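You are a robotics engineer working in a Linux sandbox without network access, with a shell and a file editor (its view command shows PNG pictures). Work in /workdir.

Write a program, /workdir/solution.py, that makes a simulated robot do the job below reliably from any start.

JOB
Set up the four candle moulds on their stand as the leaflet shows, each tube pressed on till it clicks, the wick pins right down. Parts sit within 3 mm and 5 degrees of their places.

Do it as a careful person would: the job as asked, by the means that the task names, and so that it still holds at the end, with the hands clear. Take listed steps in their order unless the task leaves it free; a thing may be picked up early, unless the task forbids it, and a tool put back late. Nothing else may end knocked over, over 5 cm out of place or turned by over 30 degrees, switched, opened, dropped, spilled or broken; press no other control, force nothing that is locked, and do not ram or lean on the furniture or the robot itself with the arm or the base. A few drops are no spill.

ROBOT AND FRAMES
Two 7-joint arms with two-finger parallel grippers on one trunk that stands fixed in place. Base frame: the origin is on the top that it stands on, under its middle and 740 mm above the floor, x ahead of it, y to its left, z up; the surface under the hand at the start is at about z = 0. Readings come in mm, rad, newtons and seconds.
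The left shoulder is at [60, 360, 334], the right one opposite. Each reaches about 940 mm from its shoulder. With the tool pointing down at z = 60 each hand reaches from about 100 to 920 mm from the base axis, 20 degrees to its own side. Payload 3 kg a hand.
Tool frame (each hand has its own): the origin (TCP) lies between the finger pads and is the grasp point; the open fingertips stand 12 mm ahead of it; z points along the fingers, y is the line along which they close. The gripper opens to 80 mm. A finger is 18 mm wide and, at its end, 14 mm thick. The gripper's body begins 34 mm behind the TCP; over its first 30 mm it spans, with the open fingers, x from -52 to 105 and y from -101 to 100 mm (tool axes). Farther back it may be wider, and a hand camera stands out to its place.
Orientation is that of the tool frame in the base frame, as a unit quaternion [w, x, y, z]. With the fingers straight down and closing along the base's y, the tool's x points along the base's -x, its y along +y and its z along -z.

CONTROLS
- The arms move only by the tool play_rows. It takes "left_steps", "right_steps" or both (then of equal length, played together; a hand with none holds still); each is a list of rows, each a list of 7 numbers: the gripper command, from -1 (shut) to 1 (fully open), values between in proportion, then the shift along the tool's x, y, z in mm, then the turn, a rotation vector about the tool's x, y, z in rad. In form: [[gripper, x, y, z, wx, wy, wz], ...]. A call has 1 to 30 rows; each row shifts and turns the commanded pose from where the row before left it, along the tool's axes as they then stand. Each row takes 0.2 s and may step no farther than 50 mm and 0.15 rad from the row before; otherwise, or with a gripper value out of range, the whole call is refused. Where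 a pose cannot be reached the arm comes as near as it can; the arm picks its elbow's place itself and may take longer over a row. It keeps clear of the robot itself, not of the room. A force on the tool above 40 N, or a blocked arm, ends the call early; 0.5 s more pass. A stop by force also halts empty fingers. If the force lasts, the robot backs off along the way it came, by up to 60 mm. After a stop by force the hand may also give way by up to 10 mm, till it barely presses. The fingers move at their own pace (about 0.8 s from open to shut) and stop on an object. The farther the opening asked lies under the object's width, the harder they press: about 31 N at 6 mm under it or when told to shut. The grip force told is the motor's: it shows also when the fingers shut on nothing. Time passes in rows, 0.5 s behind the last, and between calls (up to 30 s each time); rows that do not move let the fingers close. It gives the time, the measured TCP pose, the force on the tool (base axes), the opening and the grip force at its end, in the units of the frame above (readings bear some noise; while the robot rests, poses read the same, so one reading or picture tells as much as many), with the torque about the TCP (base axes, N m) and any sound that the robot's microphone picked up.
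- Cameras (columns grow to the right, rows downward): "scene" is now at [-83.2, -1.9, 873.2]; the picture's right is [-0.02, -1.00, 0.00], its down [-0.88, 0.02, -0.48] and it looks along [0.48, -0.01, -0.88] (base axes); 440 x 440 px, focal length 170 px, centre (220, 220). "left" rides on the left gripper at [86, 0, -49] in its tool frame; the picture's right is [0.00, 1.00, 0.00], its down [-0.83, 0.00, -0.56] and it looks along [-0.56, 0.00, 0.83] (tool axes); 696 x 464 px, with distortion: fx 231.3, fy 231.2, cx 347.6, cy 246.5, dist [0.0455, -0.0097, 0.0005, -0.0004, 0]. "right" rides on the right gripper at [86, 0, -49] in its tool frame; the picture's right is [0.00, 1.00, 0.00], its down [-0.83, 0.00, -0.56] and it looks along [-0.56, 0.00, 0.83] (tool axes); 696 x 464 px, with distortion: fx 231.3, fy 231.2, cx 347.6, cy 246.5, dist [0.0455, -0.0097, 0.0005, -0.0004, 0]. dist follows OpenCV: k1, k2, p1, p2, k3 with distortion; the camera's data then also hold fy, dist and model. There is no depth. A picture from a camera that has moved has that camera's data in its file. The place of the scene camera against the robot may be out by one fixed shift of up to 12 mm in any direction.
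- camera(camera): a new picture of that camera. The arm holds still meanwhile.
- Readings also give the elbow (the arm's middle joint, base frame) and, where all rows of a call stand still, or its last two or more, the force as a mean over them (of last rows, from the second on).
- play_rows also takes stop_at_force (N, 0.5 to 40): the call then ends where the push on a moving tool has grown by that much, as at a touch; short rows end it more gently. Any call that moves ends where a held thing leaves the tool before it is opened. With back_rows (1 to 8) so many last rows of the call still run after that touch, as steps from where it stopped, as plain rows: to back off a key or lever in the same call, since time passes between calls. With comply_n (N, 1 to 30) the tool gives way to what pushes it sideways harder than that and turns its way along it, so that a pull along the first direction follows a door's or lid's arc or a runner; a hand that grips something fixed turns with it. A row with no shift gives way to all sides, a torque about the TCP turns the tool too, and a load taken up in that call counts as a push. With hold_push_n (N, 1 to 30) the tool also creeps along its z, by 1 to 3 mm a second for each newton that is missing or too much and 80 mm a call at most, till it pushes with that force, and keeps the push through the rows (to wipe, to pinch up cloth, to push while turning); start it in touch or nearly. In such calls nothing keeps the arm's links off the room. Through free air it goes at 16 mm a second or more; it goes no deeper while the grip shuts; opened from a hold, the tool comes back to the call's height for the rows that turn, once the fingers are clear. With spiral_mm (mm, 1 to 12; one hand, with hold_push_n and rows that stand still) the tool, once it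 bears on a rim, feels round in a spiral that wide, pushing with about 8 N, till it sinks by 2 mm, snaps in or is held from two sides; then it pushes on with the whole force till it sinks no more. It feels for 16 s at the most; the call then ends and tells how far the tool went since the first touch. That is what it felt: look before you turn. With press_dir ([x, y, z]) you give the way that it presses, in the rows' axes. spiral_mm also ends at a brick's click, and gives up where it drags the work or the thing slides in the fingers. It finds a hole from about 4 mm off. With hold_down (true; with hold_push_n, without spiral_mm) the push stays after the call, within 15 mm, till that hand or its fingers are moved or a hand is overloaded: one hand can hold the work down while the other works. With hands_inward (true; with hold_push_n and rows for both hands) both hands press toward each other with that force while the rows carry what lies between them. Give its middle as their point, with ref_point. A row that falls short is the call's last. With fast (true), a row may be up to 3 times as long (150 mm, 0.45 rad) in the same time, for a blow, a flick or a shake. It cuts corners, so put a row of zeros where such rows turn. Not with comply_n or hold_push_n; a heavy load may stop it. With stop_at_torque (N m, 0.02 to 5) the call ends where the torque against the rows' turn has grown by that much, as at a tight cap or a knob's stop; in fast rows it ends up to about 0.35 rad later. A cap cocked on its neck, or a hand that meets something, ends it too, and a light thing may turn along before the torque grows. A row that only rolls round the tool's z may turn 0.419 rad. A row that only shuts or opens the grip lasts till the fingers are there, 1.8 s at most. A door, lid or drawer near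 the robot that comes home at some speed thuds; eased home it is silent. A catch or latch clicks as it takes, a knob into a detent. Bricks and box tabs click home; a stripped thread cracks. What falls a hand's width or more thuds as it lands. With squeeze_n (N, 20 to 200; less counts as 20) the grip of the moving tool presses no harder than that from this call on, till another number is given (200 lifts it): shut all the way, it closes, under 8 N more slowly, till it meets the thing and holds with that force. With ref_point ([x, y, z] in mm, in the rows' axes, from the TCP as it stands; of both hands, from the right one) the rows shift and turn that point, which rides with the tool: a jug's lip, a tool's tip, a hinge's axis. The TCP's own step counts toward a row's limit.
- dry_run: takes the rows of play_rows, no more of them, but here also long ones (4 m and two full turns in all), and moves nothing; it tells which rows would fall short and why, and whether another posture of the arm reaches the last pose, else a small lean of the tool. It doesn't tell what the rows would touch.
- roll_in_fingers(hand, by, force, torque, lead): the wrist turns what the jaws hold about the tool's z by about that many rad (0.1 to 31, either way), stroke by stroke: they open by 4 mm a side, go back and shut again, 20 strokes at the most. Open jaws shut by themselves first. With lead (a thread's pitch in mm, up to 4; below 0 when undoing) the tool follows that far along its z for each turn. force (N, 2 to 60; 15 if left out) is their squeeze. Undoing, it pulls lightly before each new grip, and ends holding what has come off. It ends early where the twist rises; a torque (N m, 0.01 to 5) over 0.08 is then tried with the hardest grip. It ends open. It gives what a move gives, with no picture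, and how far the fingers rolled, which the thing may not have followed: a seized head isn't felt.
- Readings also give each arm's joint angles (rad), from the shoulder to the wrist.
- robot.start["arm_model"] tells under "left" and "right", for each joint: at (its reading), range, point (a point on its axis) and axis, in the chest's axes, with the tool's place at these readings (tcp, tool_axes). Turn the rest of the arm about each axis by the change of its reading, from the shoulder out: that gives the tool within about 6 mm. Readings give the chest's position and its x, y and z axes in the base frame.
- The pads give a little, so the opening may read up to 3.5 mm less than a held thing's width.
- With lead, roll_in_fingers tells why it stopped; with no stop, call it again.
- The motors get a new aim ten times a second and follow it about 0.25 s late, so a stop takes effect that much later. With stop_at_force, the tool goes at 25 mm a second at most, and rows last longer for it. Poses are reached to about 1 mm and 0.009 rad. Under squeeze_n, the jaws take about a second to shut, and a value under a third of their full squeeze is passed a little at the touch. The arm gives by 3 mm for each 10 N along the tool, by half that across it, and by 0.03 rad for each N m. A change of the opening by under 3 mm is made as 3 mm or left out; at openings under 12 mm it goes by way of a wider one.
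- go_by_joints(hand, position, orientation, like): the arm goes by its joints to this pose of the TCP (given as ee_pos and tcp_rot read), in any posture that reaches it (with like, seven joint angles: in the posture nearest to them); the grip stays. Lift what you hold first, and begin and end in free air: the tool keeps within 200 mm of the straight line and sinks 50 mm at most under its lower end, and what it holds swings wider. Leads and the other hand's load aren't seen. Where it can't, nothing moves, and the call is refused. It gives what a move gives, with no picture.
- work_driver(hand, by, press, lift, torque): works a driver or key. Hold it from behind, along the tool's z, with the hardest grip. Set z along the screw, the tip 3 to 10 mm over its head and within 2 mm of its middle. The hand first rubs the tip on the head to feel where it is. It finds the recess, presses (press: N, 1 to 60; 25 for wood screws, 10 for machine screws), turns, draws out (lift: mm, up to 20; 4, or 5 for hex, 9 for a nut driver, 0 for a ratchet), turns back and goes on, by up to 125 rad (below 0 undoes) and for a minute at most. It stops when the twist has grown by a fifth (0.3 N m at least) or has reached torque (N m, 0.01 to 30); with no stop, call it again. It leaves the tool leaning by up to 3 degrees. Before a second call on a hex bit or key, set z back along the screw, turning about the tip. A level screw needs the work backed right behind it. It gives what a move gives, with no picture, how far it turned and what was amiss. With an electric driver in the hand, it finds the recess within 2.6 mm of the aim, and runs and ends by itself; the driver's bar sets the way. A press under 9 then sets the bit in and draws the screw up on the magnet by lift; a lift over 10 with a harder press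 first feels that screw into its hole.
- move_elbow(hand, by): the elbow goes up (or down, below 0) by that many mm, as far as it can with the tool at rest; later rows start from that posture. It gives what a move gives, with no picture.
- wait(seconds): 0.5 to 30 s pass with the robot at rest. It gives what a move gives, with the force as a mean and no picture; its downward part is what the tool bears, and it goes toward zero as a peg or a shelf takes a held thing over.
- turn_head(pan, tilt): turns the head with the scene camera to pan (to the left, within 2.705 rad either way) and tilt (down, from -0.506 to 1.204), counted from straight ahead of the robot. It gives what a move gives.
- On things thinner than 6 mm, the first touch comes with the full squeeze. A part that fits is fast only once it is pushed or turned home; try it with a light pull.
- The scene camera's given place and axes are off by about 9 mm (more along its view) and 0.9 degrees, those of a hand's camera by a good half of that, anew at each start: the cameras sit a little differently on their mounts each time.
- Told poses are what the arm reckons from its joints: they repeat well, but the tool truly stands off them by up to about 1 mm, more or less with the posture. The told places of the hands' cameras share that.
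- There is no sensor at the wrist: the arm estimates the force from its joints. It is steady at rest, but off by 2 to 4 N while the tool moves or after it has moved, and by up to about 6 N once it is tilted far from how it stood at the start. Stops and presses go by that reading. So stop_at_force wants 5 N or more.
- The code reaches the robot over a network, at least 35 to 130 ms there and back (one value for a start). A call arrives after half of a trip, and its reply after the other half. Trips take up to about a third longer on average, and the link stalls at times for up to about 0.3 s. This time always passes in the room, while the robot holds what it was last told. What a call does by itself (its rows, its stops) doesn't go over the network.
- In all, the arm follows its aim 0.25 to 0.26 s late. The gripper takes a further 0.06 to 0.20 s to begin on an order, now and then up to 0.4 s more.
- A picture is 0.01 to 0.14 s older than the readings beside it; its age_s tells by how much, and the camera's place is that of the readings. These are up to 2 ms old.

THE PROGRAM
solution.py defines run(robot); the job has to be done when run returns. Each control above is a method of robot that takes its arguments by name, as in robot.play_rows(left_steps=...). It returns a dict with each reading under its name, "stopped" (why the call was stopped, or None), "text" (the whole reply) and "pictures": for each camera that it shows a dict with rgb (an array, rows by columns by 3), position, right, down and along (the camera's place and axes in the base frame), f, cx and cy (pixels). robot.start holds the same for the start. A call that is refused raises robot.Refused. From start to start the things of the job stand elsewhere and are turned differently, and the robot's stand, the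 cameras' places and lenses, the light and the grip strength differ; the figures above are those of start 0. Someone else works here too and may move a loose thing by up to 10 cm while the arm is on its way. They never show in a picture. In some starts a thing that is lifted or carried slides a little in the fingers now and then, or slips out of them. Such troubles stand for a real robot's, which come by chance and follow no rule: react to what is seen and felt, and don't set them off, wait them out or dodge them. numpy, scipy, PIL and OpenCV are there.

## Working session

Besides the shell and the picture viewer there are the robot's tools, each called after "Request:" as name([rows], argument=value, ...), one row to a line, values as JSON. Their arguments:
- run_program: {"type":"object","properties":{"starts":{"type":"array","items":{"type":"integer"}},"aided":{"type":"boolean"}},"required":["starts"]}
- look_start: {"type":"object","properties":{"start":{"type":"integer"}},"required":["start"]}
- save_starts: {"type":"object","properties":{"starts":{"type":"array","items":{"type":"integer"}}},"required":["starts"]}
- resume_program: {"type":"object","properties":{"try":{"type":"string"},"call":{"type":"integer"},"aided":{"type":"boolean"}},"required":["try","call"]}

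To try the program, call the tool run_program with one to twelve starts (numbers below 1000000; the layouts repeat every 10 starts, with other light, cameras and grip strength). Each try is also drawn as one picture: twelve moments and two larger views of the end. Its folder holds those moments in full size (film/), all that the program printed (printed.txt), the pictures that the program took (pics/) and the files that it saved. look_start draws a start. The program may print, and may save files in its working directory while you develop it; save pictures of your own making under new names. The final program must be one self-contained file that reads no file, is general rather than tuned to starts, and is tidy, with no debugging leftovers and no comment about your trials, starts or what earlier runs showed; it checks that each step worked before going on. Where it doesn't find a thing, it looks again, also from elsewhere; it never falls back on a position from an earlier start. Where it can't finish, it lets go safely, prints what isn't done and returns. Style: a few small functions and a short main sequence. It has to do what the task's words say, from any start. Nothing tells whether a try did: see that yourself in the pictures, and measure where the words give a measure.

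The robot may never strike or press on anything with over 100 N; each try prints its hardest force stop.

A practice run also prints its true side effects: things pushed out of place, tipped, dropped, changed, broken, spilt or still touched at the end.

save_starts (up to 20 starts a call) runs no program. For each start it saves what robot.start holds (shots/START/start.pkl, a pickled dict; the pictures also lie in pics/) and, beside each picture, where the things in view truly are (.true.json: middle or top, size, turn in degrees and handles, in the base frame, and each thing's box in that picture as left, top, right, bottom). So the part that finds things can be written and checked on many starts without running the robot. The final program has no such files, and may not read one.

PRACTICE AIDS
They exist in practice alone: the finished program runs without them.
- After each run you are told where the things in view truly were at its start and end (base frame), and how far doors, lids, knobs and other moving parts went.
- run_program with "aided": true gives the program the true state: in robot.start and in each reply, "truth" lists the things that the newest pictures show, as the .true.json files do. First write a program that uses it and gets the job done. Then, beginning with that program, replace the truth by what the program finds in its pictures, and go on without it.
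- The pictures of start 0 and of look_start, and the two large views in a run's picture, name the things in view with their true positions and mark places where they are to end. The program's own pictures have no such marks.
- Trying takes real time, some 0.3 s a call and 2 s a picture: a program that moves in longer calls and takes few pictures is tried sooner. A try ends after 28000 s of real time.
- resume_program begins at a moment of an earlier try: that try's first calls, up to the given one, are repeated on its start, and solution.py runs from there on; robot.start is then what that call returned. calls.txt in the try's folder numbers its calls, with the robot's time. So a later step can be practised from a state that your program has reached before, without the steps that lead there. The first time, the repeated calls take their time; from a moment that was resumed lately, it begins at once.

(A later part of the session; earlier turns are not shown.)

```bash
cd /workdir; cat src/d_room.py src/e_arm.py src/f_bench.py
```

```text
# ---------------------------------------------------------------- room for the hand

# Solids as they stand: x, y, yaw, half length, half width, radius, top.
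MAST = np.array([(0, 0, 0, 0, 0, 48, 2000), (40, 0, 0, 40, 30, 0, 130)])
ARM_BASES = np.array([(60, y, 0, 0, 0, 82, 2000) for y in (-360, 360)])


def box(x, y, z):
    """Points all over the surface of a box."""
    axes = [np.linspace(low, high, int((high - low) / 9) + 2) for low, high in (x, y, z)]
    points = np.stack(np.meshgrid(*axes), -1).reshape(-1, 3)
    return points[np.isclose(points.T, np.transpose([x, y, z])[..., None]).any(axis=(0, 1))]


BODY = np.vstack([box((-21, 21), (-101, 101), (-70, -34)), box((-31, 31), (-101, 101), (-110, -70)),
                  box((-52, -21), (-17, 17), (-80, -44)), box((28, 80), (-6, 6), (-98, -68)),
                  box((72, 108), (-13, 13), (-82, -48)),
                  *[edge(ellipse(50, 50), z)[:, :3] for z in range(-270, -100, 15)]])


def fingers(opening):
    """Points of either finger, in the tool's frame."""
    inner = opening / 2
    finger = np.vstack([box((-9, 9), (inner, inner + 14), (-8, 12)), box((-10, 10), (inner, inner + 27), (-34, -20))])
    return finger, finger * (1, -1, 1)


def solids_at(thing, pose):
    return np.array([(*moved(pose, np.array([x, y, 0]))[:2], yaw_of(pose), a, b, radius, pose[2, 3] + top)
                     for x, y, a, b, radius, top in thing.solids])


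def beside(points, solids):
    """The level distance of each point from each solid, below zero within it."""
    x, y, yaw, a, b, radius, _ = solids.T
    spot = (points[:, :1] - x + 1j * (points[:, 1:2] - y)) * np.exp(-1j * np.radians(yaw))
    along, across = abs(spot.real) - a, abs(spot.imag) - b
    return np.hypot(along.clip(0), across.clip(0)) + np.maximum(along, across).clip(None, 0) - radius


def clearance(points, solids):
    middle = points.mean(axis=0)
    solids = solids[beside(middle[None], solids)[0] < length(points[:, :2] - middle[:2]).max() + 30]
    return np.maximum(beside(points, solids), 1.5 * (points[:, 2:] - solids[:, 6])).min(initial=30)


def safe_height(path, points, solids):
    """The least height of the tool at which its points pass over the solids all along a level path."""
    rises = [(solids[:, 6] + 15 + pose[2, 3] - cloud[:, 2:])[beside(cloud, solids) < 12].max(initial=0)
             for pose in path for cloud in [moved(pose, points)]]
    return max(rises)


# ---------------------------------------------------------------- arms

WRIST = 210          # from the grasp point back to the wrist


class Arm:
    """One arm with its gripper and hand camera."""

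    def __init__(self, robot, hand):
        self.robot, self.hand, self.reading = robot, hand, robot.start
        self.side = 1 if hand == "left" else -1
        self.shoulder = np.array([60.0, 360.0 * self.side, 334.0])
        self.rest = level(410, 490 * self.side, 400) @ downward()
        self.opening = 80
        self.mount = np.eye(4)      # how the camera sits off its told place

    def read(self, name):
        return self.reading[f"{self.hand}_{name}"]

    @property
    def pose(self):
        w, x, y, z = self.read("tcp_rot")
        return frame(self.read("ee_pos"), Rotation.from_quat([x, y, z, w]).as_rotvec(degrees=True))

    def polar(self, pose):
        """Radius, bearing and height of the wrist, roll off the middle of its range, and lean."""
        x, y, z = pose[:3, 3] - WRIST * pose[:3, 2] - self.shoulder
        bearing, yaw = np.degrees(np.arctan2(y, x)), yaw_of(pose)
        roll = (yaw - bearing + 45 * self.side + 180) % 360 - 180
        return np.r_[np.hypot(x, y), bearing, z, roll, between(level(yaw=yaw) @ downward(), pose)[3:]]

    def from_polar(self, radius, bearing, z, roll, *lean):
        wrist = level(*self.shoulder, bearing) @ level(radius, 0, z, roll - 45 * self.side)
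        return wrist @ downward() @ frame(turn=lean) @ level(z=WRIST)

    def ease(self, pose):
        """The least margin to the limits of reach and of wrist roll, and of the forearm to the mast."""
        radius, bearing, z, roll = self.polar(pose)[:4]
        span = np.hypot(radius - 88, z)
        mast = length(moved(level(*self.shoulder, bearing), np.linspace((0, 0, 0), (radius, 0, 0)))[:, :2]).min()
        return min(span - 215, 706 - span, radius - 200, 2 * (160 - abs(roll)), 3 * (mast - 115))

    def arc(self, start, goal, parts):
        a, b = self.polar(start), self.polar(goal)
        return [self.from_polar(*(a + (b - a) * t)) for t in np.linspace(0, 1, parts + 1)]

    def rows(self, poses):
        steps = [between(a, b) for a, b in zip(poses, poses[1:])]
        return [[self.opening / 40 - 1, *s[:3].tolist(), *np.radians(s[3:]).tolist()] for s in steps]

    def play(self, rows, **options):
        """Plays rows; tells whether they ran without a stop."""
        for first in range(0, len(rows), 30):
            self.reading = self.robot.play_rows(**{f"{self.hand}_steps": rows[first:first + 30]}, **options)
            if self.reading["stopped"]:
                return False
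        return True

    def stay(self, **options):
        return self.play(self.rows([np.eye(4)] * 2), **options)

    def move(self, goal, step=45, **options):
        probe = np.array(self.rows(self.arc(self.pose, goal, 12)))
        parts = 12 * max(length(probe[:, 1:4]).max() / step, length(probe[:, 4:]).max() / 0.14)
        return self.play(self.rows(self.arc(self.pose, goal, int(parts) + 1)), **options)

    def go(self, goal, **options):
        if not self.move(goal, **options) or length(between(self.pose, goal)) > 8:
            raise NotDone(f"the {self.hand} hand did not get where it should")

    def grip(self, opening):
        self.opening = float(np.clip(opening, 0, 80))
        self.stay()
        return self.read("width")

    def snap(self):
        picture = Picture(self.robot.camera(camera=self.hand)["pictures"][self.hand], self.mount)
        for finger in fingers(self.read("width")):
            picture.hide(moved(self.pose, finger))
        return picture

    def reaches(self, waypoints):
        poses = [self.pose]
        for goal in waypoints:
            poses += self.arc(poses[-1], goal, 4)[1:]
        return "fall short" not in self.robot.dry_run(**{f"{self.hand}_steps": self.rows(poses)})["text"]


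# ---------------------------------------------------------------- what is where

SURE = 0.45          # the match from which a thing counts as seen
ON_TABLE = (3, 3, 0, 0, 0, 5)
VIEWS = [(380, 30, 340, 60), (250, 40, 340, 0), (360, 40, 340, -180), (310, 40, 220, -135), (290, 0, 220, -20)]


def calibrate(arm, stand, pictures):
    """Finds the stand, and from its looks in several pictures how the arm's camera sits on its mount."""
    plates = patches(stand.colour, pictures, 8, 0.4)[:4]
    if not plates:
        raise NotDone("the stand was not found")
    pose = min(plates, key=lambda plate: abs(plate[1] - 360) + abs(plate[2] - 96))[0]
    pose, _ = fit(stand.outline, pose, pictures, (20, 20, 0, 0, 0, 5), (24, 12, 6), stand.colour,
                  mount_slack=(10, 10, 10, 1, 1, 1))
    pose, _ = max((fit(stand.edges, pose @ level(yaw=turn), pictures, ON_TABLE, (3,)) for turn in (0, 180)),
                  key=lambda result: result[1])
    pose, agreement = fit(stand.edges, pose, pictures, ON_TABLE, (3, 2, 2), mount_slack=(5, 5, 5, 0.5, 0.5, 0.5))
    if agreement < SURE:
        raise NotDone("the stand was not seen clearly")
    arm.mount = inv(pictures[0].told) @ pictures[0].pose
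    stand.put(pose)


def match(thing, pose, pictures):
    """How well a thing shows on the table near a pose, and its exact pose there."""
    if thing.kind == "leaflet":
        return likeness(thing, pose, pictures)[0], pose
    pose, agreement = refine(thing, pose, pictures, ON_TABLE)
    return agreement if thing.kind == "tube" else (agreement + likeness(thing, pose, pictures)[0]) / 2, pose


def search(thing, pictures):
    """The best match for a thing anywhere on the table, and its pose."""
    if thing.kind == "leaflet":
        seeds = [(level(x, y, 0, -90), 50, range(-40, 41, 5)) for x in (500, 600, 700) for y in range(-300, 301, 100)]
    else:
        z, least = (6, 0.08) if thing.kind == "tube" else (thing.solids[0, 5] / 2, 0.4)
        turns = range(0, thing.turn, 10) if thing.kind in ("foot", "tube") else range(-9, 10, 3)
        seeds = [(pose @ level(yaw=flip), 25, turns) for pose, *_ in patches(thing.colour, pictures, z, least)[:6]
                 for flip in range(0, thing.turn, 180)]
    found = [(0, None)]
    for pose, span, turns in seeds:
        _, pose = best_near(thing, pose, pictures, span, turns)
        score, pose = best_near(thing, pose, pictures, 5, range(-4, 5))
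        if score > 0.05:
            found.append(match(thing, pose, pictures))
    return max(found, key=lambda result: result[0])


class Bench:
    """The arms, and the things on the table as last seen."""

    def __init__(self, robot):
        self.arms = [Arm(robot, "left"), Arm(robot, "right")]
        self.stand, self.bar, self.block, self.leaflet = make_stand(), make_bar(), make_block(), make_leaflet()
        self.feet, self.tubes, self.pins = ([make(shape) for shape in MOULDS] for make in (make_foot, make_tube, make_pin))
        self.things = [self.stand, self.leaflet, self.block, self.bar, *self.feet, *self.tubes, *self.pins]
        for pin, x in zip(self.pins, BLOCK_HOLES):
            pin.carrier, pin.place = self.block, level(x, 0, 6)

    def solids(self, but=None):
        return np.vstack([MAST, *(solids_at(thing, thing.pose) for thing in self.things
                                  if thing is not but and thing.pose is not None)])

    def travel(self, arm, goal, least=0):
        """Up, and across to over the goal at a height that clears everything."""
        load = self.load(arm)
        z = max(least, self.height(arm, arm.pose, goal, load, load and load.place))
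        arm.go(at_height(arm.pose, z))
        arm.go(at_height(goal, z))

    def load(self, arm):
        return next((thing for thing in self.things if thing.carrier is arm), None)

    def height(self, arm, start, goal, load=None, held=None):
        points = np.vstack([BODY, *fingers(80)] + ([moved(held, load.edges[:, :3])] if load else []))
        path = arm.arc(at_height(start, 300), at_height(goal, 300), 24)
        return safe_height(path, points, self.solids(but=load))

    def park(self, arm):
        if length(between(arm.pose, arm.rest)) > 10:
            self.travel(arm, arm.rest, least=400 if self.leaflet.pose is None else 260)
            arm.go(arm.rest)

    def survey(self):
        """Looks over the whole table with both hands."""
        pictures = []
        for arm in self.arms:
            self.park(arm)
        for arm in self.arms:
            own = []
            for x, y, z, yaw in VIEWS:
                arm.go(at_height(arm.pose, max(z, arm.pose[2, 3])))
                arm.go(level(x, y * arm.side, z, yaw * arm.side) @ downward())
                own.append(arm.snap())
            self.park(arm)
            if self.leaflet.pose is None:
                calibrate(arm, self.stand, own)
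            pictures += own
        self.update(pictures)

    def update(self, pictures):
        """Follows the things on the table that have moved; gives those that were seen."""
        seen = []
        for thing in self.things:
            if thing.carrier or (thing.pose is not None and thing.kind == "leaflet"):
                continue
            score, pose = (0, None) if thing.pose is None else match(thing, thing.pose, pictures)
            if score > SURE:
                seen.append(thing)
            elif thing.pose is None or in_view(thing, pictures):
                better, pose = search(thing, pictures)
                if better > max(SURE + 0.1 * (len(pictures) == 1), score + 0.25):
                    thing.put(pose)
                    seen.append(thing)
        return seen


def in_view(thing, pictures):
    return any(picture.sample(picture.clear, moved(thing.pose, thing.edges[:, :3]))[1].mean() > 0.3
               for picture in pictures)
```

```bash
cd /workdir; cat src/g_plan.py src/h_moves.py src/z_main.py; cat dev/trace.py; cat mk.sh
```

```text
# ---------------------------------------------------------------- choosing a grasp

PLAY = 14            # how much wider than a part the fingers open
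Way = namedtuple("Way", "cost grasp start goal aside")


class Grasp:
    """One arm's hold on a part: the tool's pose on it, the part's width there, and what speaks against it."""

    def __init__(self, arm, part, yaw, shift, lean):
        tip = moved(downward(lean), fingers(0)[0])[:, 2].min()
        self.arm, self.part = arm, part
        self.tool = level(shift, 0, TIPS[part.kind] - tip, yaw) @ downward(lean)
        self.width = np.ptp(part.edges[:, :3] @ self.tool[:3, 1])
        self.cost = 0.3 * abs(lean) + 0.0025 * shift ** 2 + min(abs(yaw), 20)

    def postures(self, pose, solids):
        """The best few of the part's like poses in which the hand has room: cost, wrist roll and pose."""
        found = []
        for like in (pose @ level(yaw=turn) for turn in range(0, 360, self.part.turn)):
            tool = like @ self.tool
            ease = min(self.arm.ease(at_height(tool, z)) for z in (tool[2, 3], 125, 300))
            if ease > 0:
                body = moved(tool, BODY)
                room = min(clearance(body, np.vstack([solids, solids_at(self.part, like)])), body[:, 2].min())
                gap = clearance(moved(tool, np.vstack(fingers(self.width + PLAY))), solids)
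                if room > 4 and gap > 2:
                    found.append((120 / room + 50 / gap + 200 / (ease + 10), self.arm.polar(tool)[3], like))
        return sorted(found, key=lambda posture: posture[0])[:4]


def grasps(arms, part, rough=False):
    """Rough grasps, askew on the part, will do to lay it aside."""
    askew = {60: (-15, 15), 90: (-15, 15), 180: (-15, 15, 90)}.get(part.turn, ()) if part.kind != "bar" else ()
    shifts = range(-160, 161, 20) if part.kind == "bar" else (0,)
    return [Grasp(arm, part, *numbers) for arm in arms
            for numbers in itertools.product((0, *askew) if rough else (0,), shifts, range(-30, 31, 10))]


def holds(candidates, pose, solids):
    return {grasp: postures for grasp in candidates if (postures := grasp.postures(pose, solids))}


def ways(takes, goal, solids, aside=False):
    """The ways from some holds to a goal in one grasp, the best first."""
    found = [Way(grasp.cost + take + give + 0.02 * abs(new_roll - roll), grasp, start, end, aside)
             for grasp, gives in holds(takes, goal, solids).items()
             for (take, roll, start), (give, new_roll, end) in itertools.product(takes[grasp], gives)]
    return sorted(found, key=lambda way: way.cost)


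def detours(bench, part, solids, later):
    """Ways to free spots on the table from which the part can go to its seat later."""
    takes = holds(grasps(bench.arms, part, rough=True), part.pose, solids)
    finals = holds(grasps(bench.arms, part), bench.stand.pose @ part.seat, later)
    spots = [level(x, y, 0, yaw) for x in range(120, 540, 40) for y in range(-440, 441, 40)
             for yaw in range(0, part.turn, 45)]
    found = []
    for spot in sorted(spots, key=lambda spot: length(spot[:2, 3] - part.pose[:2, 3])):
        if takes and len(found) < 30 and beside(moved(spot, part.edges[:, :3]), solids).min() > 20:
            onward = ways(finals, spot, later)
            if onward:
                found += [way._replace(cost=way.cost + onward[0].cost) for way in ways(takes, spot, solids, True)[:2]]
    return found


def options(bench, part, coming=()):
    """The ways to a part's seat, or aside if that is hard, given that some parts are to be set before it."""
    solids = np.vstack([bench.solids(but=part), ARM_BASES])
    later = np.vstack([solids, *(solids_at(other, bench.stand.pose @ other.seat) for other in coming)])
    found = ways(holds(grasps(bench.arms, part), part.pose, later), bench.stand.pose @ part.seat, later)
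    if not found or found[0].cost > 50:
        found += detours(bench, part, solids, later)
    return sorted(found, key=lambda way: way.cost)


def first_possible(bench, candidates):
    """The first way whose paths are clear and within its arm's reach."""
    for way in candidates[:25]:
        arm, part, tool = way.grasp.arm, way.grasp.part, way.grasp.tool
        take, give = way.start @ tool, way.goal @ tool
        empty = max(200, bench.height(arm, arm.pose, take))
        loaded = max(give[2, 3] + DEPTHS[part.kind] + 10, bench.height(arm, take, give, part, inv(tool)))
        if max(empty, loaded) < 450:
            bench.park(*(other for other in bench.arms if other is not arm))
            if arm.reaches([at_height(arm.pose, empty), at_height(take, empty), take,
                            at_height(take, loaded), at_height(give, loaded), give]):
                return way
    return None


# ---------------------------------------------------------------- handling

HOVER = 40           # the height over a grasp from which the hand takes its last look
TOUCH = 8            # N


def flat(pose, z=0):
    return level(*pose[:2, 3], z, yaw_of(pose))


def locate(bench, thing, picture):
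    """Takes a close look at a thing on the table, and follows what else has moved."""
    if thing not in bench.update([picture]):
        raise NotDone(f"the {thing.name} was not seen")
    thing.put(refine(thing, thing.pose, [picture], ON_TABLE)[0])


def locate_stand(bench, picture):
    """Takes a close look at the stand, past the parts on it."""
    stand, picture = bench.stand, copy.copy(picture)
    picture.clear = picture.clear.copy()
    for part in bench.things:
        if part.carrier is stand:
            picture.hide(moved(part.pose, part.edges[part.edges[:, 2] < 30, :3]))
    pose, agreement = fit(stand.edges, flat(stand.pose), [picture], (2, 2, 1, 0.15, 0.15, 1), (5, 3, 2))
    if agreement < SURE:
        raise NotDone("the stand was not seen")
    stand.put(pose)


def take(bench, way):
    """Picks a part up, unless things have moved since the way was planned."""
    arm, part, tool = way.grasp.arm, way.grasp.part, way.grasp.tool
    planned, like = bench.solids(), inv(part.pose) @ way.start
    arm.grip(way.grasp.width + PLAY)
    bench.travel(arm, way.start @ tool, least=200 + TIPS[part.kind] // 2)
    for _ in range(2):
        locate(bench, part.carrier or part, arm.snap())
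        if length((bench.solids() - planned)[:, :2]).max() > 6:
            return False
        arm.go(raised(part.pose @ like @ tool, HOVER))
    arm.go(part.pose @ like @ tool, stop_at_force=10)
    if not 0.7 * way.grasp.width < arm.grip(0) < way.grasp.width + 4:
        raise NotDone(f"the {part.name} was not gripped")
    part.put(arm.pose @ inv(tool), arm)
    arm.go(raised(arm.pose, 20), step=10)
    return True


def weigh_up(part, picture):
    """Sees how a part sits in the fingers."""
    pose, agreement = refine(part, part.pose, [picture], (2, 1, 2, 0.5, 2, 1.5), 12, pivot=inv(part.place))
    part.put(pose, part.carrier)
    picture.hide(moved(pose, part.edges[:, :3]))


def aim(bench, part, like):
    """The tool's pose at which the part in its fingers is in its seat."""
    picture = part.carrier.snap()
    weigh_up(part, picture)
    if part.kind == "pin":
        bar = refine(bench.bar, bench.bar.pose, [picture], (2, 2, 1, 0.15, 0.15, 0.5))[0]
        seat = bar @ inv(bench.bar.seat) @ part.seat
    else:
        locate_stand(bench, picture)
        seat = bench.stand.pose @ part.seat
    return flat(seat, seat[2, 3]) @ like @ inv(part.place)


def lower(arm, goal):
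    """Goes down till it touches; tells how far above the goal that is."""
    arm.move(raised(goal, -5), step=5, stop_at_force=TOUCH)
    return arm.pose[2, 3] - goal[2, 3]


def push(arm, force, **options):
    arm.stay(hold_push_n=force, press_dir=(-arm.pose[2, :3]).tolist(), **options)


def press(arm, goal):
    for _ in range(16):
        arm.play(arm.rows([arm.pose, raised(arm.pose, -1)]))
        if arm.read("force")[2] > 32:
            break
    arm.play(arm.rows([arm.pose, raised(arm.pose, 9)]))


def insert(bench, way):
    """Carries the part in hand to the stand and lets it down into its seat."""
    arm, part = way.grasp.arm, way.grasp.part
    depth, like = DEPTHS[part.kind], inv(bench.stand.pose @ part.seat) @ way.goal
    goal = way.goal @ inv(part.place)
    beside_stand = level(*bench.stand.pose[:2, 1] * 90 * (part.kind == "bar"))
    bench.travel(arm, beside_stand @ goal, least=goal[2, 3] + depth + 20)
    goal = aim(bench, part, like)
    for _ in range(3):
        arm.go(beside_stand @ raised(goal, depth + 12))
        goal = aim(bench, part, like)
        arm.go(raised(goal, depth + 12))
        arm.go(raised(goal, depth + 4))
        if lower(arm, goal) > depth - 2:
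            push(arm, TOUCH, spiral_mm=4)
        if arm.pose[2, 3] - goal[2, 3] < depth - 2:
            return goal
        arm.go(raised(arm.pose, 15))
    raise NotDone(f"the {part.name} did not go in")


def release(way):
    arm, part = way.grasp.arm, way.grasp.part
    pose = part.pose
    arm.grip(way.grasp.width + PLAY)
    part.put(flat(pose))
    arm.go(raised(arm.pose, HOVER + 10))


def set_down(bench, way, pose):
    arm, part = way.grasp.arm, way.grasp.part
    bench.travel(arm, pose @ inv(part.place), least=TIPS[part.kind] + 40)
    weigh_up(part, arm.snap())
    arm.go(raised(pose @ inv(part.place), 15))
    lower(arm, pose @ inv(part.place))
    release(way)


def seated(bench, part, picture):
    """Whether the part shows in its seat."""
    seat = bench.stand.pose @ part.seat
    pose, agreement = fit(part.edges[part.edges[:, 2] > 5], seat, [picture], (1, 1, 3, 2, 2, 2), (6, 3, 2))
    return True


def carry_out(bench, way):
    arm, part = way.grasp.arm, way.grasp.part
    if not take(bench, way):
        return
    if way.aside:
        set_down(bench, way, way.goal)
        return
    goal = insert(bench, way)
    if part.kind == "tube":
        press(arm, goal)
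    release(way)
    part.put(bench.stand.pose @ part.seat, bench.stand)
    picture = arm.snap()
    locate_stand(bench, picture)
    seated(bench, part, picture)


# ---------------------------------------------------------------- the job

def recover(bench):
    for arm in bench.arms:
        part = bench.load(arm)
        if part and arm.read("width") > 8:
            raise NotDone(f"the {part.name} is in hand")
        if part:
            part.put(None)
        arm.grip(arm.read("width") + 10)
    bench.survey()
    for thing in bench.things:
        if thing.pose is None:
            raise NotDone(f"the {thing.name} was not found")


def work(bench, parts, finished, coming=()):
    """Moves the parts, one at a time and in any order, till none is left to do."""
    for _ in range(3 * len(parts) + 3):
        left = [part for part in parts if not finished(part)]
        if not left:
            return
        try:
            way = next(filter(None, (first_possible(bench, options(bench, part, coming)) for part in left)), None)
            if way is None:
                raise NotDone(f"there is no way to move the {left[0].name}")
            if coming and not way.aside:
                return
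            carry_out(bench, way)
        except NotDone as trouble:
            print(f"Looking again: {trouble}.")
            recover(bench)
    raise NotDone("too many tries")


def run(robot):
    bench = Bench(robot)
    try:
        bench.survey()
        done = lambda part: part.carrier is bench.stand
        work(bench, bench.feet, done)
        work(bench, [bench.bar], done, coming=bench.tubes)
        for parts in (bench.tubes, [bench.bar], bench.pins):
            work(bench, parts, done)
    except NotDone as trouble:
        print(f"Not done: {trouble}.")


# ---- development tracer
import pickle, sys, functools, traceback, time
np.set_printoptions(precision=1, suppress=True, linewidth=200)
LOG = open('log.txt', 'w'); T = dict(t=0, depth=0, n=0, truth=None, calls=0, bench=None)
def log(*a): print(f"{T['t']:6.1f} #{T['calls']:<4d}" + ' ' * T['depth'], *a, file=LOG, flush=True)
def brief(x):
    if isinstance(x, Thing): return x.name
    if isinstance(x, Arm): return x.hand
    if isinstance(x, Way):
        G = x.grasp; g = between(downward(), level(yaw=-yaw_of(G.tool)) @ G.tool)
        return f'<{G.part.name} {G.arm.hand} cost {x.cost:.0f} lean {-g[4]:.0f} shift {G.tool[0,3]:.0f} askew {yaw_of(G.tool):.0f} {brief(x.start @ G.tool)} -> {brief(x.goal @ G.tool)}{" ASIDE" * x.aside}>'
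    if isinstance(x, np.ndarray) and x.shape == (4, 4): return f'{x[:3, 3]}@{yaw_of(x):.1f}'
    if isinstance(x, (float, np.floating)): return f'{x:.2f}'
    if isinstance(x, (tuple, list)): return '(' + ', '.join(brief(v) for v in x[:6]) + ')'
    if isinstance(x, (Bench, Picture)): return ''
    return str(x)[:60]
def traced(f, args=True, skip=False):
    @functools.wraps(f)
    def g(*a, **k):
        if not skip: log(f.__name__, *(map(brief, a) if args else ()))
        T['depth'] += 1
        try: r = f(*a, **k)
        except Exception as e:
            T['depth'] -= 1
            if not getattr(e, 'told', 0): log('RAISED in', f.__name__, repr(e)); e.told = 1
            raise
        T['depth'] -= 1
        if r is not None: log(f.__name__, *(map(brief, a) if skip and args else ()), '=>', brief(r))
        return r
    return g
class Spy:
    def __init__(self, robot): self.robot, self.start, self.Refused = robot, robot.start, robot.Refused
    def __getattr__(self, name):
        def call(*a, **k):
            r = getattr(self.robot, name)(*a, **k); T['calls'] += 1; T['t'] = r.get('time_s', T['t'])
            if name == 'camera': T['shot'] = r['pictures'][k['camera']]; T['truth'] = r.get('truth')
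            odd = [l for l in r['text'].split('\n') if l and not l.startswith(('left', 'right', 'chest', 'head', 'time', 'stops so'))]
            if name == 'dry_run':
                if 'fall short' in r['text']: log('DRY', r['text'][:330].replace('\n', ' | '))
            elif name != 'camera' and (odd or T.get('loud')):
                h = 'left' if 'left_steps' in k else 'right'
                log('~', r[h + '_ee_pos'], r[h + '_force'], r[h + '_width'], *[o.split('(the readings')[0].split('; the commanded')[0].replace('the force on the tool changed by as much as was asked', 'touch') for o in odd])
            return r
        return call
_snap = Arm.snap
def snap(self):
    p = _snap(self); d = dict(T['shot']); b = T['bench']
    d.update(truth=T['truth'], cam=self.hand, tool=self.pose, width=self.read('width'), mount=self.mount, poses={t.name: t.pose for t in b.things}, carriers={t.name: brief(t.carrier) for t in b.things})
    tag = sys._getframe(1).f_code.co_name; pickle.dump(d, open(f"p{T['n']:03d}_{self.hand}_{tag}.pkl", 'wb')); T['n'] += 1
    return p
Arm.snap = snap
FITS = open('fits.pkl', 'wb')
def spy_fit(f0):
    def g(x, pose, pictures, *a, **k):
        r = f0(x, pose, pictures, *a, **k); f = sys._getframe(1); who = f.f_code.co_name
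        if who not in ('match', 'calibrate', '<genexpr>', 'refine'):
            th = x if isinstance(x, Thing) else f.f_locals.get('stand') or f.f_locals.get('thing') or f.f_locals.get('part'); name = th.name.replace('stand', 'candle mould stand') if th else ''
            tr = [(t['centre'], t['yaw'], t['tilt'], t['foot_top_z'][0]) for t in T['truth'] or [] if t['name'] == name or (name.endswith('pin') and t['name'] == 'wick pin' and length(np.array(t['centre'][:2]) - r[0][:2, 3]) < 15)]
            log(f"fit{T['n'] - 1}", who, th and th.name, between(pose, r[0]), f'agree {r[1]:.2f}', brief(r[0]), *tr)
            pickle.dump((T['n'] - 1, name, getattr(x, 'edges', x), r[0]), FITS); FITS.flush()
        return r
    return g
fit, refine = spy_fit(fit), spy_fit(refine)
_go = Arm.go
def go(self, goal, **k):
    try: _go(self, goal, **k)
    except NotDone: log('GO FAILED', self.hand, brief(goal), between(goal, self.pose), self.read('joint angles'), self.read('force'), [l for l in self.reading['text'].split('\n') if 'reach' in l]); raise
    if sys._getframe(1).f_code.co_name == 'settle': T.setdefault('miss', []).append(between(goal, self.pose))
Arm.go = go
_init = Bench.__init__
def init(self, robot): _init(self, robot); T['bench'] = self
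Bench.__init__ = init
_put = Thing.put
def put(self, pose, carrier=None):
    if sys._getframe(1).f_code.co_name == 'update' and self.pose is not None: log('MOVED', self.name, brief(self.pose), '->', brief(pose))
    _put(self, pose, carrier)
Thing.put = put
_press = press
def press(*a):
    T['loud'] = 1
    try: return _press(*a)
    finally: T['loud'] = 0
for name in ('carry_out', 'recover'): globals()[name] = traced(globals()[name])
for name in ('take', 'lower', 'seated'): globals()[name] = traced(globals()[name], False, True)
Arm.grip = traced(Arm.grip, skip=True)
Bench.survey = traced(Bench.survey)
_carry = carry_out
def carry_out(bench, way):
    st = dict(things={t.name: (None if t.place is None else t.place.tolist(), getattr(t.carrier, 'name', None)) for t in bench.things}, arms=[(a.mount.tolist(), a.opening) for a in bench.arms], calls=T['calls'])
    open(f"state_{T['calls']}.py", 'w').write('STATE = ' + repr(st) + '\n')
    return _carry(bench, way)
_survey = Bench.survey
def survey(self):
    st = globals().pop('STATE', None)
    if st is None: return _survey(self)
    by = {t.name: t for t in self.things}; T['calls'] = st['calls']
    for k, (place, c) in st['things'].items(): by[k].place, by[k].carrier = None if place is None else np.array(place), by.get(c)
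    for a, (m, o) in zip(self.arms, st['arms']): a.mount, a.opening = np.array(m), o
Bench.survey = survey
_run = run
def run(robot):
    try: _run(Spy(robot))
    except Exception: log(traceback.format_exc()); print(traceback.format_exc()[-600:])
    log('END', time.process_time())
#!/bin/sh
# mk.sh [extra files]: builds solution.py
cd /workdir; cat src/*.py "$@" > solution.py; python -m py_compile solution.py; wc -l solution.py
```

```bash
cd /workdir; sed -n '/carry_out.*tube/,$p' runs/014_start1/log.txt | cut -c1-230 | head -120
```

```text
 243.8 #193  carry_out  <square tube right cost 15 lean -0 shift 0 askew -0 [ 452.5 -275.5   71. ]@-8.0 -> [305.9  75.9  95.8]@82.4>
 249.7 #194    grip right 56.40 => 55.10
 253.0 #197    fit33 locate square tube [-1.   0.3  0.   0.   0.   0.1] agree 1.00 [ 452.1 -276.4    0. ]@82.1 ([452.0, -275.0, 40.0], -98.0, 0, 0.0)
 254.8 #199    fit34 locate square tube [-0.1 -0.1  0.   0.   0.  -0.1] agree 0.93 [ 452.2 -276.6    0. ]@82.0 ([452.0, -275.0, 40.0], -98.0, 0, 0.0)
 259.9 #202    grip right 0 => 41.90
 261.1 #203   take => True
 265.1 #206   fit35 weigh_up square tube [-0.4  0.  -0.4  0.1 -0.4 -0.6] agree 0.81 [305.   74.8  53.3]@81.8 ([305.0, 75.0, 94.0], -8.0, 0, 54.0)
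 265.1 #206   fit35 locate_stand stand [ 0.4  0.2 -0.6  0.  -0.   0.1] agree 0.71 [301.2  38.9  -0.6]@-97.5 ([301.0, 39.0, 70.0], -98.0, 0, 0.0)
 266.1 #208   fit36 weigh_up square tube [ 0.3  0.3 -0.1  0.   0.   0.4] agree 0.84 [306.7  73.5  48.7]@82.8 ([307.0, 74.0, 89.0], -7.0, 0, 49.0)
 266.1 #208   fit36 locate_stand stand [ 0.1 -0.1 -0.3  0.  -0.  -0. ] agree 0.70 [301.1  38.8  -0.3]@-97.5 ([301.0, 39.0, 70.0], -98.0, 0, 0.0)
 269.5 #211    ~ [306.6, 75.7, 99.7] [0.6, -0.6, -0.5] 41.9 stopped in row 4 (right hand): touch
 269.5 #211   lower => 2.21
 270.3 #212   ~ [306.6, 75.8, 99.6] [0.1, -0.9, 2.3] 41.9
 271.1 #213   ~ [306.8, 76.1, 99.5] [-0.1, -1.5, 4.6] 41.9
 271.9 #214   ~ [306.7, 75.9, 99.5] [0.6, 0.5, 6.4] 41.9
 272.7 #215   ~ [306.7, 76.2, 99.4] [1.1, -1.7, 9.4] 41.9
 273.5 #216   ~ [306.8, 76.1, 99.4] [-0.1, -1.2, 11.6] 41.9
 274.3 #217   ~ [306.8, 76.2, 99.5] [-0.4, -4.1, 15.4] 41.9
 275.1 #218   ~ [307.0, 76.0, 99.4] [-1.5, -2.6, 17.4] 41.9
 275.9 #219   ~ [306.7, 76.0, 98.5] [-2.5, -4.0, 18.8] 41.9 heard: snap
 276.8 #220   ~ [306.7, 76.2, 98.5] [-2.0, -6.1, 21.2] 41.9
 277.6 #221   ~ [306.8, 76.1, 98.4] [-2.8, -5.0, 23.3] 41.9
 278.4 #222   ~ [306.8, 76.4, 98.4] [-3.3, -6.2, 25.8] 41.9
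 279.2 #223   ~ [306.9, 76.4, 98.4] [-3.8, -6.7, 28.6] 41.9
 280.0 #224   ~ [307.0, 76.5, 98.4] [-4.2, -7.5, 31.3] 41.9
 280.8 #225   ~ [307.0, 76.6, 98.3] [-4.6, -8.3, 33.8] 41.9
 281.6 #226   ~ [306.8, 76.4, 98.4] [-0.8, -1.2, 9.7] 41.9
 283.6 #227   grip right 56.40 => 56.80
 284.6 #229   fit37 locate_stand stand [ 0.2 -0.  -0.3  0.  -0.  -0. ] agree 0.88 [301.   38.6  -0.3]@-97.5 ([301.0, 39.0, 70.0], -98.0, 0, 0.0)
 284.6 #229    fit37 seated square tube [-0.2  0.2  1.3 -0.3  0.4  0.1] agree 0.85 [306.   74.6  27.3]@-97.4 ([306.0, 76.0, 67.0], -8.0, 0, 27.0)
 284.6 #229   seated => True
 292.0 #233  DRY left hand would fall short: row 10, 12 (row 10: the arm would meet the robot's body; short by 9.0 mm and 0.0 rad; another posture of the arm reaches the last pose)
 292.0 #234  DRY left hand would fall short: row 10, 12 (row 10: the arm would meet the robot's body; short by 9.0 mm and 0.0 rad; another posture of the arm reaches the last pose)
 292.0 #235  DRY left hand would fall short: row 11, 12 (row 11: the arm would meet the other arm; short by 43.0 mm and 0.0 rad; another posture of the arm reaches the last pose)
 292.0 #236  DRY left hand would fall short: row 11 (row 11: the arm would meet the robot's body; short by 21.0 mm and 0.0 rad; another posture of the arm reaches the last pose)
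 292.0 #237  DRY left hand would fall short: row 10, 12 (row 10: the arm would meet the robot's body; short by 9.0 mm and 0.0 rad; another posture of the arm reaches the last pose)
 292.0 #238  DRY left hand would fall short: row 11 (row 11: the arm would meet the robot's body; short by 22.0 mm and 0.0 rad; another posture of the arm reaches the last pose)
 292.0 #239  DRY left hand would fall short: row 10, 12 (row 10: the arm would meet the robot's body; short by 9.0 mm and 0.0 rad; another posture of the arm reaches the last pose)
 292.0 #240  DRY left hand would fall short: row 11, 12 (row 11: the arm would meet the other arm; short by 43.0 mm and 0.0 rad; another posture of the arm reaches the last pose)
 292.0 #241  DRY left hand would fall short: row 11 (row 11: the arm would meet the robot's body; short by 22.0 mm and 0.0 rad; another posture of the arm reaches the last pose)
 292.0 #242  DRY left hand would fall short: row 11 (row 11: the arm would meet the robot's body; short by 21.0 mm and 0.0 rad; another posture of the arm reaches the last pose)
 292.0 #243  DRY left hand would fall short: row 11 (row 11: the arm would meet the robot's body; short by 39.0 mm and 0.0 rad; another posture of the arm reaches the last pose)
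 292.0 #244  DRY left hand would fall short: row 11 (row 11: the arm would meet the robot's body; short by 39.0 mm and 0.0 rad; another posture of the arm reaches the last pose)
 292.0 #245  DRY left hand would fall short: row 11, 12 (row 11: the arm would meet the other arm; short by 43.0 mm and 0.0 rad; another posture of the arm reaches the last pose)
 292.0 #246  DRY left hand would fall short: row 10, 12 (row 10: the arm would meet the robot's body; short by 9.0 mm and 0.0 rad; another posture of the arm reaches the last pose)
 292.0 #247  DRY left hand would fall short: row 10, 12 (row 10: the arm would meet the robot's body; short by 9.0 mm and 0.0 rad; another posture of the arm reaches the last pose)
 292.0 #248  DRY left hand would fall short: row 10, 12 (row 10: the arm would meet the robot's body; short by 9.0 mm and 0.0 rad; another posture of the arm reaches the last pose)
 292.0 #249  DRY left hand would fall short: row 11 (row 11: the arm would meet the robot's body; short by 22.0 mm and 0.0 rad; another posture of the arm reaches the last pose)
 292.0 #250  DRY left hand would fall short: row 10, 12 (row 10: the arm would meet the robot's body; short by 21.0 mm and 0.0 rad; another posture of the arm reaches the last pose)
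 292.0 #251  DRY left hand would fall short: row 11 (row 11: the arm would meet the robot's body; short by 21.0 mm and 0.0 rad; another posture of the arm reaches the last pose)
 292.0 #252  DRY left hand would fall short: row 10, 12 (row 10: the arm would meet the robot's body; short by 9.0 mm and 0.0 rad; another posture of the arm reaches the last pose)
 292.0 #253  DRY left hand would fall short: row 11, 12 (row 11: the arm would meet the other arm; short by 43.0 mm and 0.0 rad; another posture of the arm reaches the last pose)
 292.0 #254  DRY left hand would fall short: row 11 (row 11: the arm would meet the robot's body; short by 39.0 mm and 0.0 rad; another posture of the arm reaches the last pose)
 292.0 #255  DRY left hand would fall short: row 8, 11, 12, 13, 16 (row 8: the arm would meet the robot's body; short by 8.0 mm and 0.0 rad; another posture of the arm reaches the last pose)
 292.0 #256  DRY left hand would fall short: row 8, 11, 12, 13, 16 (row 8: the arm would meet the robot's body; short by 8.0 mm and 0.0 rad; another posture of the arm reaches the last pose)
 292.0 #257  DRY left hand would fall short: row 10, 12 (row 10: the arm would meet the robot's body; short by 21.0 mm and 0.0 rad; another posture of the arm reaches the last pose)
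 292.0 #258  carry_out  <hexagonal tube left cost 16 lean -0 shift 0 askew -0 [ 276.6 -227.4   71. ]@-43.3 -> [296.3   3.   97. ]@-97.5>
 298.0 #259    grip left 58.40 => 58.10
 304.8 #262    fit38 locate hexagonal tube [ 0.3 -1.2  0.   0.   0.   0.3] agree 0.99 [ 276.  -226.4    0. ]@-163.0 ([276.0, -227.0, 40.0], -103.0, 0, 0.0)
 306.2 #264    fit39 locate hexagonal tube [ 0.1 -0.   0.   0.   0.  -0.2] agree 0.98 [ 275.9 -226.4    0. ]@-163.2 ([276.0, -227.0, 40.0], -103.0, 0, 0.0)
 311.3 #267    grip left 0 => 43.90
 312.5 #268   take => True
 316.7 #271   fit40 weigh_up hexagonal tube [ 0.3 -0.1  0.8 -0.2  0.2 -0.2] agree 0.88 [295.2   1.2 154.4]@-97.4 ([296.0, 1.0, 194.0], -157.0, 0, 154.0)
 316.7 #271   fit40 locate_stand stand [-0.6  0.2 -1.7  0.  -0.  -0. ] agree 0.67 [301.3  39.2  -1.7]@-97.5 ([301.0, 39.0, 70.0], -98.0, 0, 0.0)
 318.1 #273   fit41 weigh_up hexagonal tube [ 1.1 -0.4  0.1 -0.1 -0.7  0.2] agree 0.79 [296.8   3.6  48.1]@-97.4 ([297.0, 4.0, 88.0], -157.0, 0, 48.0)
 318.1 #273   fit41 locate_stand stand [ 0.4 -0.8 -0.2 -0.  -0.   0.1] agree 0.49 [300.5  38.9  -0.2]@-97.5 ([301.0, 39.0, 70.0], -98.0, 0, 0.0)
 321.6 #276    ~ [296.8, 3.1, 99.2] [0.6, 0.1, -0.7] 43.9 stopped in row 5 (left hand): touch
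 321.6 #276   lower => 2.89
 322.5 #277   ~ [296.4, 3.4, 99.0] [0.8, -1.1, 2.4] 43.9
 323.3 #278   ~ [296.5, 3.3, 98.9] [-0.4, 0.2, 6.3] 43.9
 324.1 #279   ~ [296.7, 3.1, 98.8] [-1.1, 1.1, 9.5] 43.9
 325.0 #280   ~ [296.8, 3.1, 98.7] [-1.1, -0.4, 12.3] 43.9
 325.8 #281   ~ [296.5, 2.7, 98.2] [-0.1, 1.6, 16.0] 43.9
 326.6 #282   ~ [296.6, 3.0, 98.2] [-0.5, -0.3, 16.5] 43.9
 327.4 #283   ~ [296.7, 3.0, 97.5] [-2.4, 2.3, 20.3] 43.9 heard: snap
 328.2 #284   ~ [296.5, 3.1, 97.5] [-0.5, 1.7, 22.8] 43.9
 329.1 #285   ~ [296.8, 2.9, 97.5] [-2.9, 2.6, 25.9] 43.9
 329.9 #286   ~ [296.6, 3.0, 97.5] [-2.6, 2.5, 29.6] 43.9
 330.7 #287   ~ [296.7, 3.0, 97.5] [-3.0, 3.1, 33.4] 43.9
 331.5 #288   ~ [296.2, 3.6, 97.7] [1.0, -2.2, 3.5] 43.9
 332.9 #289   grip left 58.40 => 58.70
 333.9 #291   fit42 locate_stand stand [-1.1  0.   0.1 -0.  -0.2  0. ] agree 0.69 [300.7  40.    0.1]@-97.5 ([301.0, 39.0, 70.0], -98.0, 0, 0.0)
 333.9 #291    fit42 seated hexagonal tube [ 0.9 -0.2  0.8 -0.  -0.1  0.3] agree 0.96 [295.7   3.5  27.2]@-97.1 ([296.0, 4.0, 67.0], -157.0, 0, 27.0)
 333.9 #291   seated => True
 333.9 #292  DRY left hand would fall short: row 9, 12 (row 9: the arm would meet the other arm; short by 4.0 mm and 0.0 rad; another posture of the arm reaches the last pose)
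 333.9 #293  DRY left hand would fall short: row 11 (row 11: the arm would meet the other arm; short by 25.0 mm and 0.0 rad; another posture of the arm reaches the last pose)
 333.9 #294  DRY left hand would fall short: row 9, 12 (row 9: the arm would meet the other arm; short by 5.0 mm and 0.0 rad; another posture of the arm reaches the last pose)
 333.9 #295  DRY left hand would fall short: row 11 (row 11: the arm would meet the other arm; short by 29.0 mm and 0.0 rad; another posture of the arm reaches the last pose)
 333.9 #296  DRY left hand would fall short: row 9, 12 (row 9: the arm would meet the other arm; short by 9.0 mm and 0.0 rad; another posture of the arm reaches the last pose)
 333.9 #297  DRY left hand would fall short: row 9, 12 (row 9: the arm would meet the other arm; short by 4.0 mm and 0.0 rad; another posture of the arm reaches the last pose)
 333.9 #298  DRY left hand would fall short: row 10 (row 10: the arm would meet the other arm; short by 8.0 mm and 0.0 rad; another posture of the arm reaches the last pose)
 333.9 #299  DRY left hand would fall short: row 9, 12 (row 9: the arm would meet the other arm; short by 5.0 mm and 0.0 rad; another posture of the arm reaches the last pose)
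 333.9 #300  DRY left hand would fall short: row 9, 12 (row 9: the arm would meet the other arm; short by 9.0 mm and 0.0 rad; another posture of the arm reaches the last pose)
 333.9 #301  DRY left hand would fall short: row 10 (row 10: the arm would meet the other arm; short by 8.0 mm and 0.0 rad; another posture of the arm reaches the last pose)
 333.9 #302  DRY left hand would fall short: row 11 (row 11: the arm would meet the other arm; short by 29.0 mm and 0.0 rad; another posture of the arm reaches the last pose)
 333.9 #303  DRY left hand would fall short: row 10 (row 10: the arm would meet the robot's body; short by 20.0 mm and 0.0 rad; another posture of the arm reaches the last pose)
 333.9 #304  DRY left hand would fall short: row 11 (row 11: the arm would meet the other arm; short by 25.0 mm and 0.0 rad; another posture of the arm reaches the last pose)
 333.9 #305  DRY left hand would fall short: row 10 (row 10: the arm would meet the robot's body; short by 20.0 mm and 0.0 rad; another posture of the arm reaches the last pose)
 333.9 #306  DRY left hand would fall short: row 9, 12 (row 9: the arm would meet the other arm; short by 4.0 mm and 0.0 rad; another posture of the arm reaches the last pose)
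 333.9 #307  DRY left hand would fall short: row 9, 12 (row 9: the arm would meet the other arm; short by 9.0 mm and 0.0 rad; another posture of the arm reaches the last pose)
 333.9 #308  DRY left hand would fall short: row 10 (row 10: the arm would meet the other arm; short by 8.0 mm and 0.0 rad; another posture of the arm reaches the last pose)
 333.9 #309  DRY left hand would fall short: row 11 (row 11: the arm would meet the other arm; short by 29.0 mm and 0.0 rad; another posture of the arm reaches the last pose)
 333.9 #310  DRY left hand would fall short: row 9, 12 (row 9: the arm would meet the other arm; short by 4.0 mm and 0.0 rad; another posture of the arm reaches the last pose)
 333.9 #311  DRY left hand would fall short: row 9, 12 (row 9: the arm would meet the other arm; short by 5.0 mm and 0.0 rad; another posture of the arm reaches the last pose)
 333.9 #312  DRY left hand would fall short: row 11 (row 11: the arm would meet the other arm; short by 25.0 mm and 0.0 rad; another posture of the arm reaches the last pose)
 333.9 #313  DRY left hand would fall short: row 9, 12 (row 9: the arm would meet the other arm; short by 5.0 mm and 0.0 rad; another posture of the arm reaches the last pose)
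 333.9 #314  DRY left hand would fall short: row 9, 12 (row 9: the arm would meet the robot's body; short by 11.0 mm and 0.0 rad; another posture of the arm reaches the last pose)
 333.9 #315  DRY left hand would fall short: row 9, 12 (row 9: the arm would meet the other arm; short by 9.0 mm and 0.0 rad; another posture of the arm reaches the last pose)
 333.9 #316  DRY left hand would fall short: row 10 (row 10: the arm would meet the robot's body; short by 20.0 mm and 0.0 rad; another posture of the arm reaches the last pose)
 345.1 #320  carry_out  <oval tube right cost 22 lean -10 shift 0 askew -0 [ 364.9 -219.8   72.4]@67.2 -> [286.7 -66.8  99.1]@82.5>
 346.2 #321    grip right 52.25 => 51.80
 350.0 #324    fit43 locate oval tube [-0.9 -0.3  0.   0.   0.  -0.6] agree 0.94 [ 364.9 -220.7    0. ]@66.6 ([365.0, -220.0, 40.0], -113.0, 0, 0.0)
 351.5 #326    fit44 locate oval tube [-0.  0.  0.  0.  0.  0.] agree 0.92 [ 364.8 -220.7    0. ]@66.6 ([365.0, -220.0, 40.0], -113.0, 0, 0.0)
 356.5 #329    grip right 0 => 37.60
 357.7 #330   take => True
 362.5 #333   fit45 weigh_up oval tube [ 0.8  0.5 -0.2  0.5  1.3  0.6] agree 0.79 [287.  -67.  154.2]@83.2 ([287.0, -66.0, 195.0], -97.0, 0, 155.0)
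 362.5 #333   fit45 locate_stand stand [ 0.4  0.5  1.1 -0.  -0.  -0.1] agree 0.41 [301.1  39.5   1.1]@-97.5 ([301.0, 39.0, 70.0], -98.0, 0, 0.0)
 362.5 #333  RAISED in carry_out NotDone('the stand was not seen')
 362.5 #333  recover 
 363.7 #334   grip left 68.70 => 68.60
```

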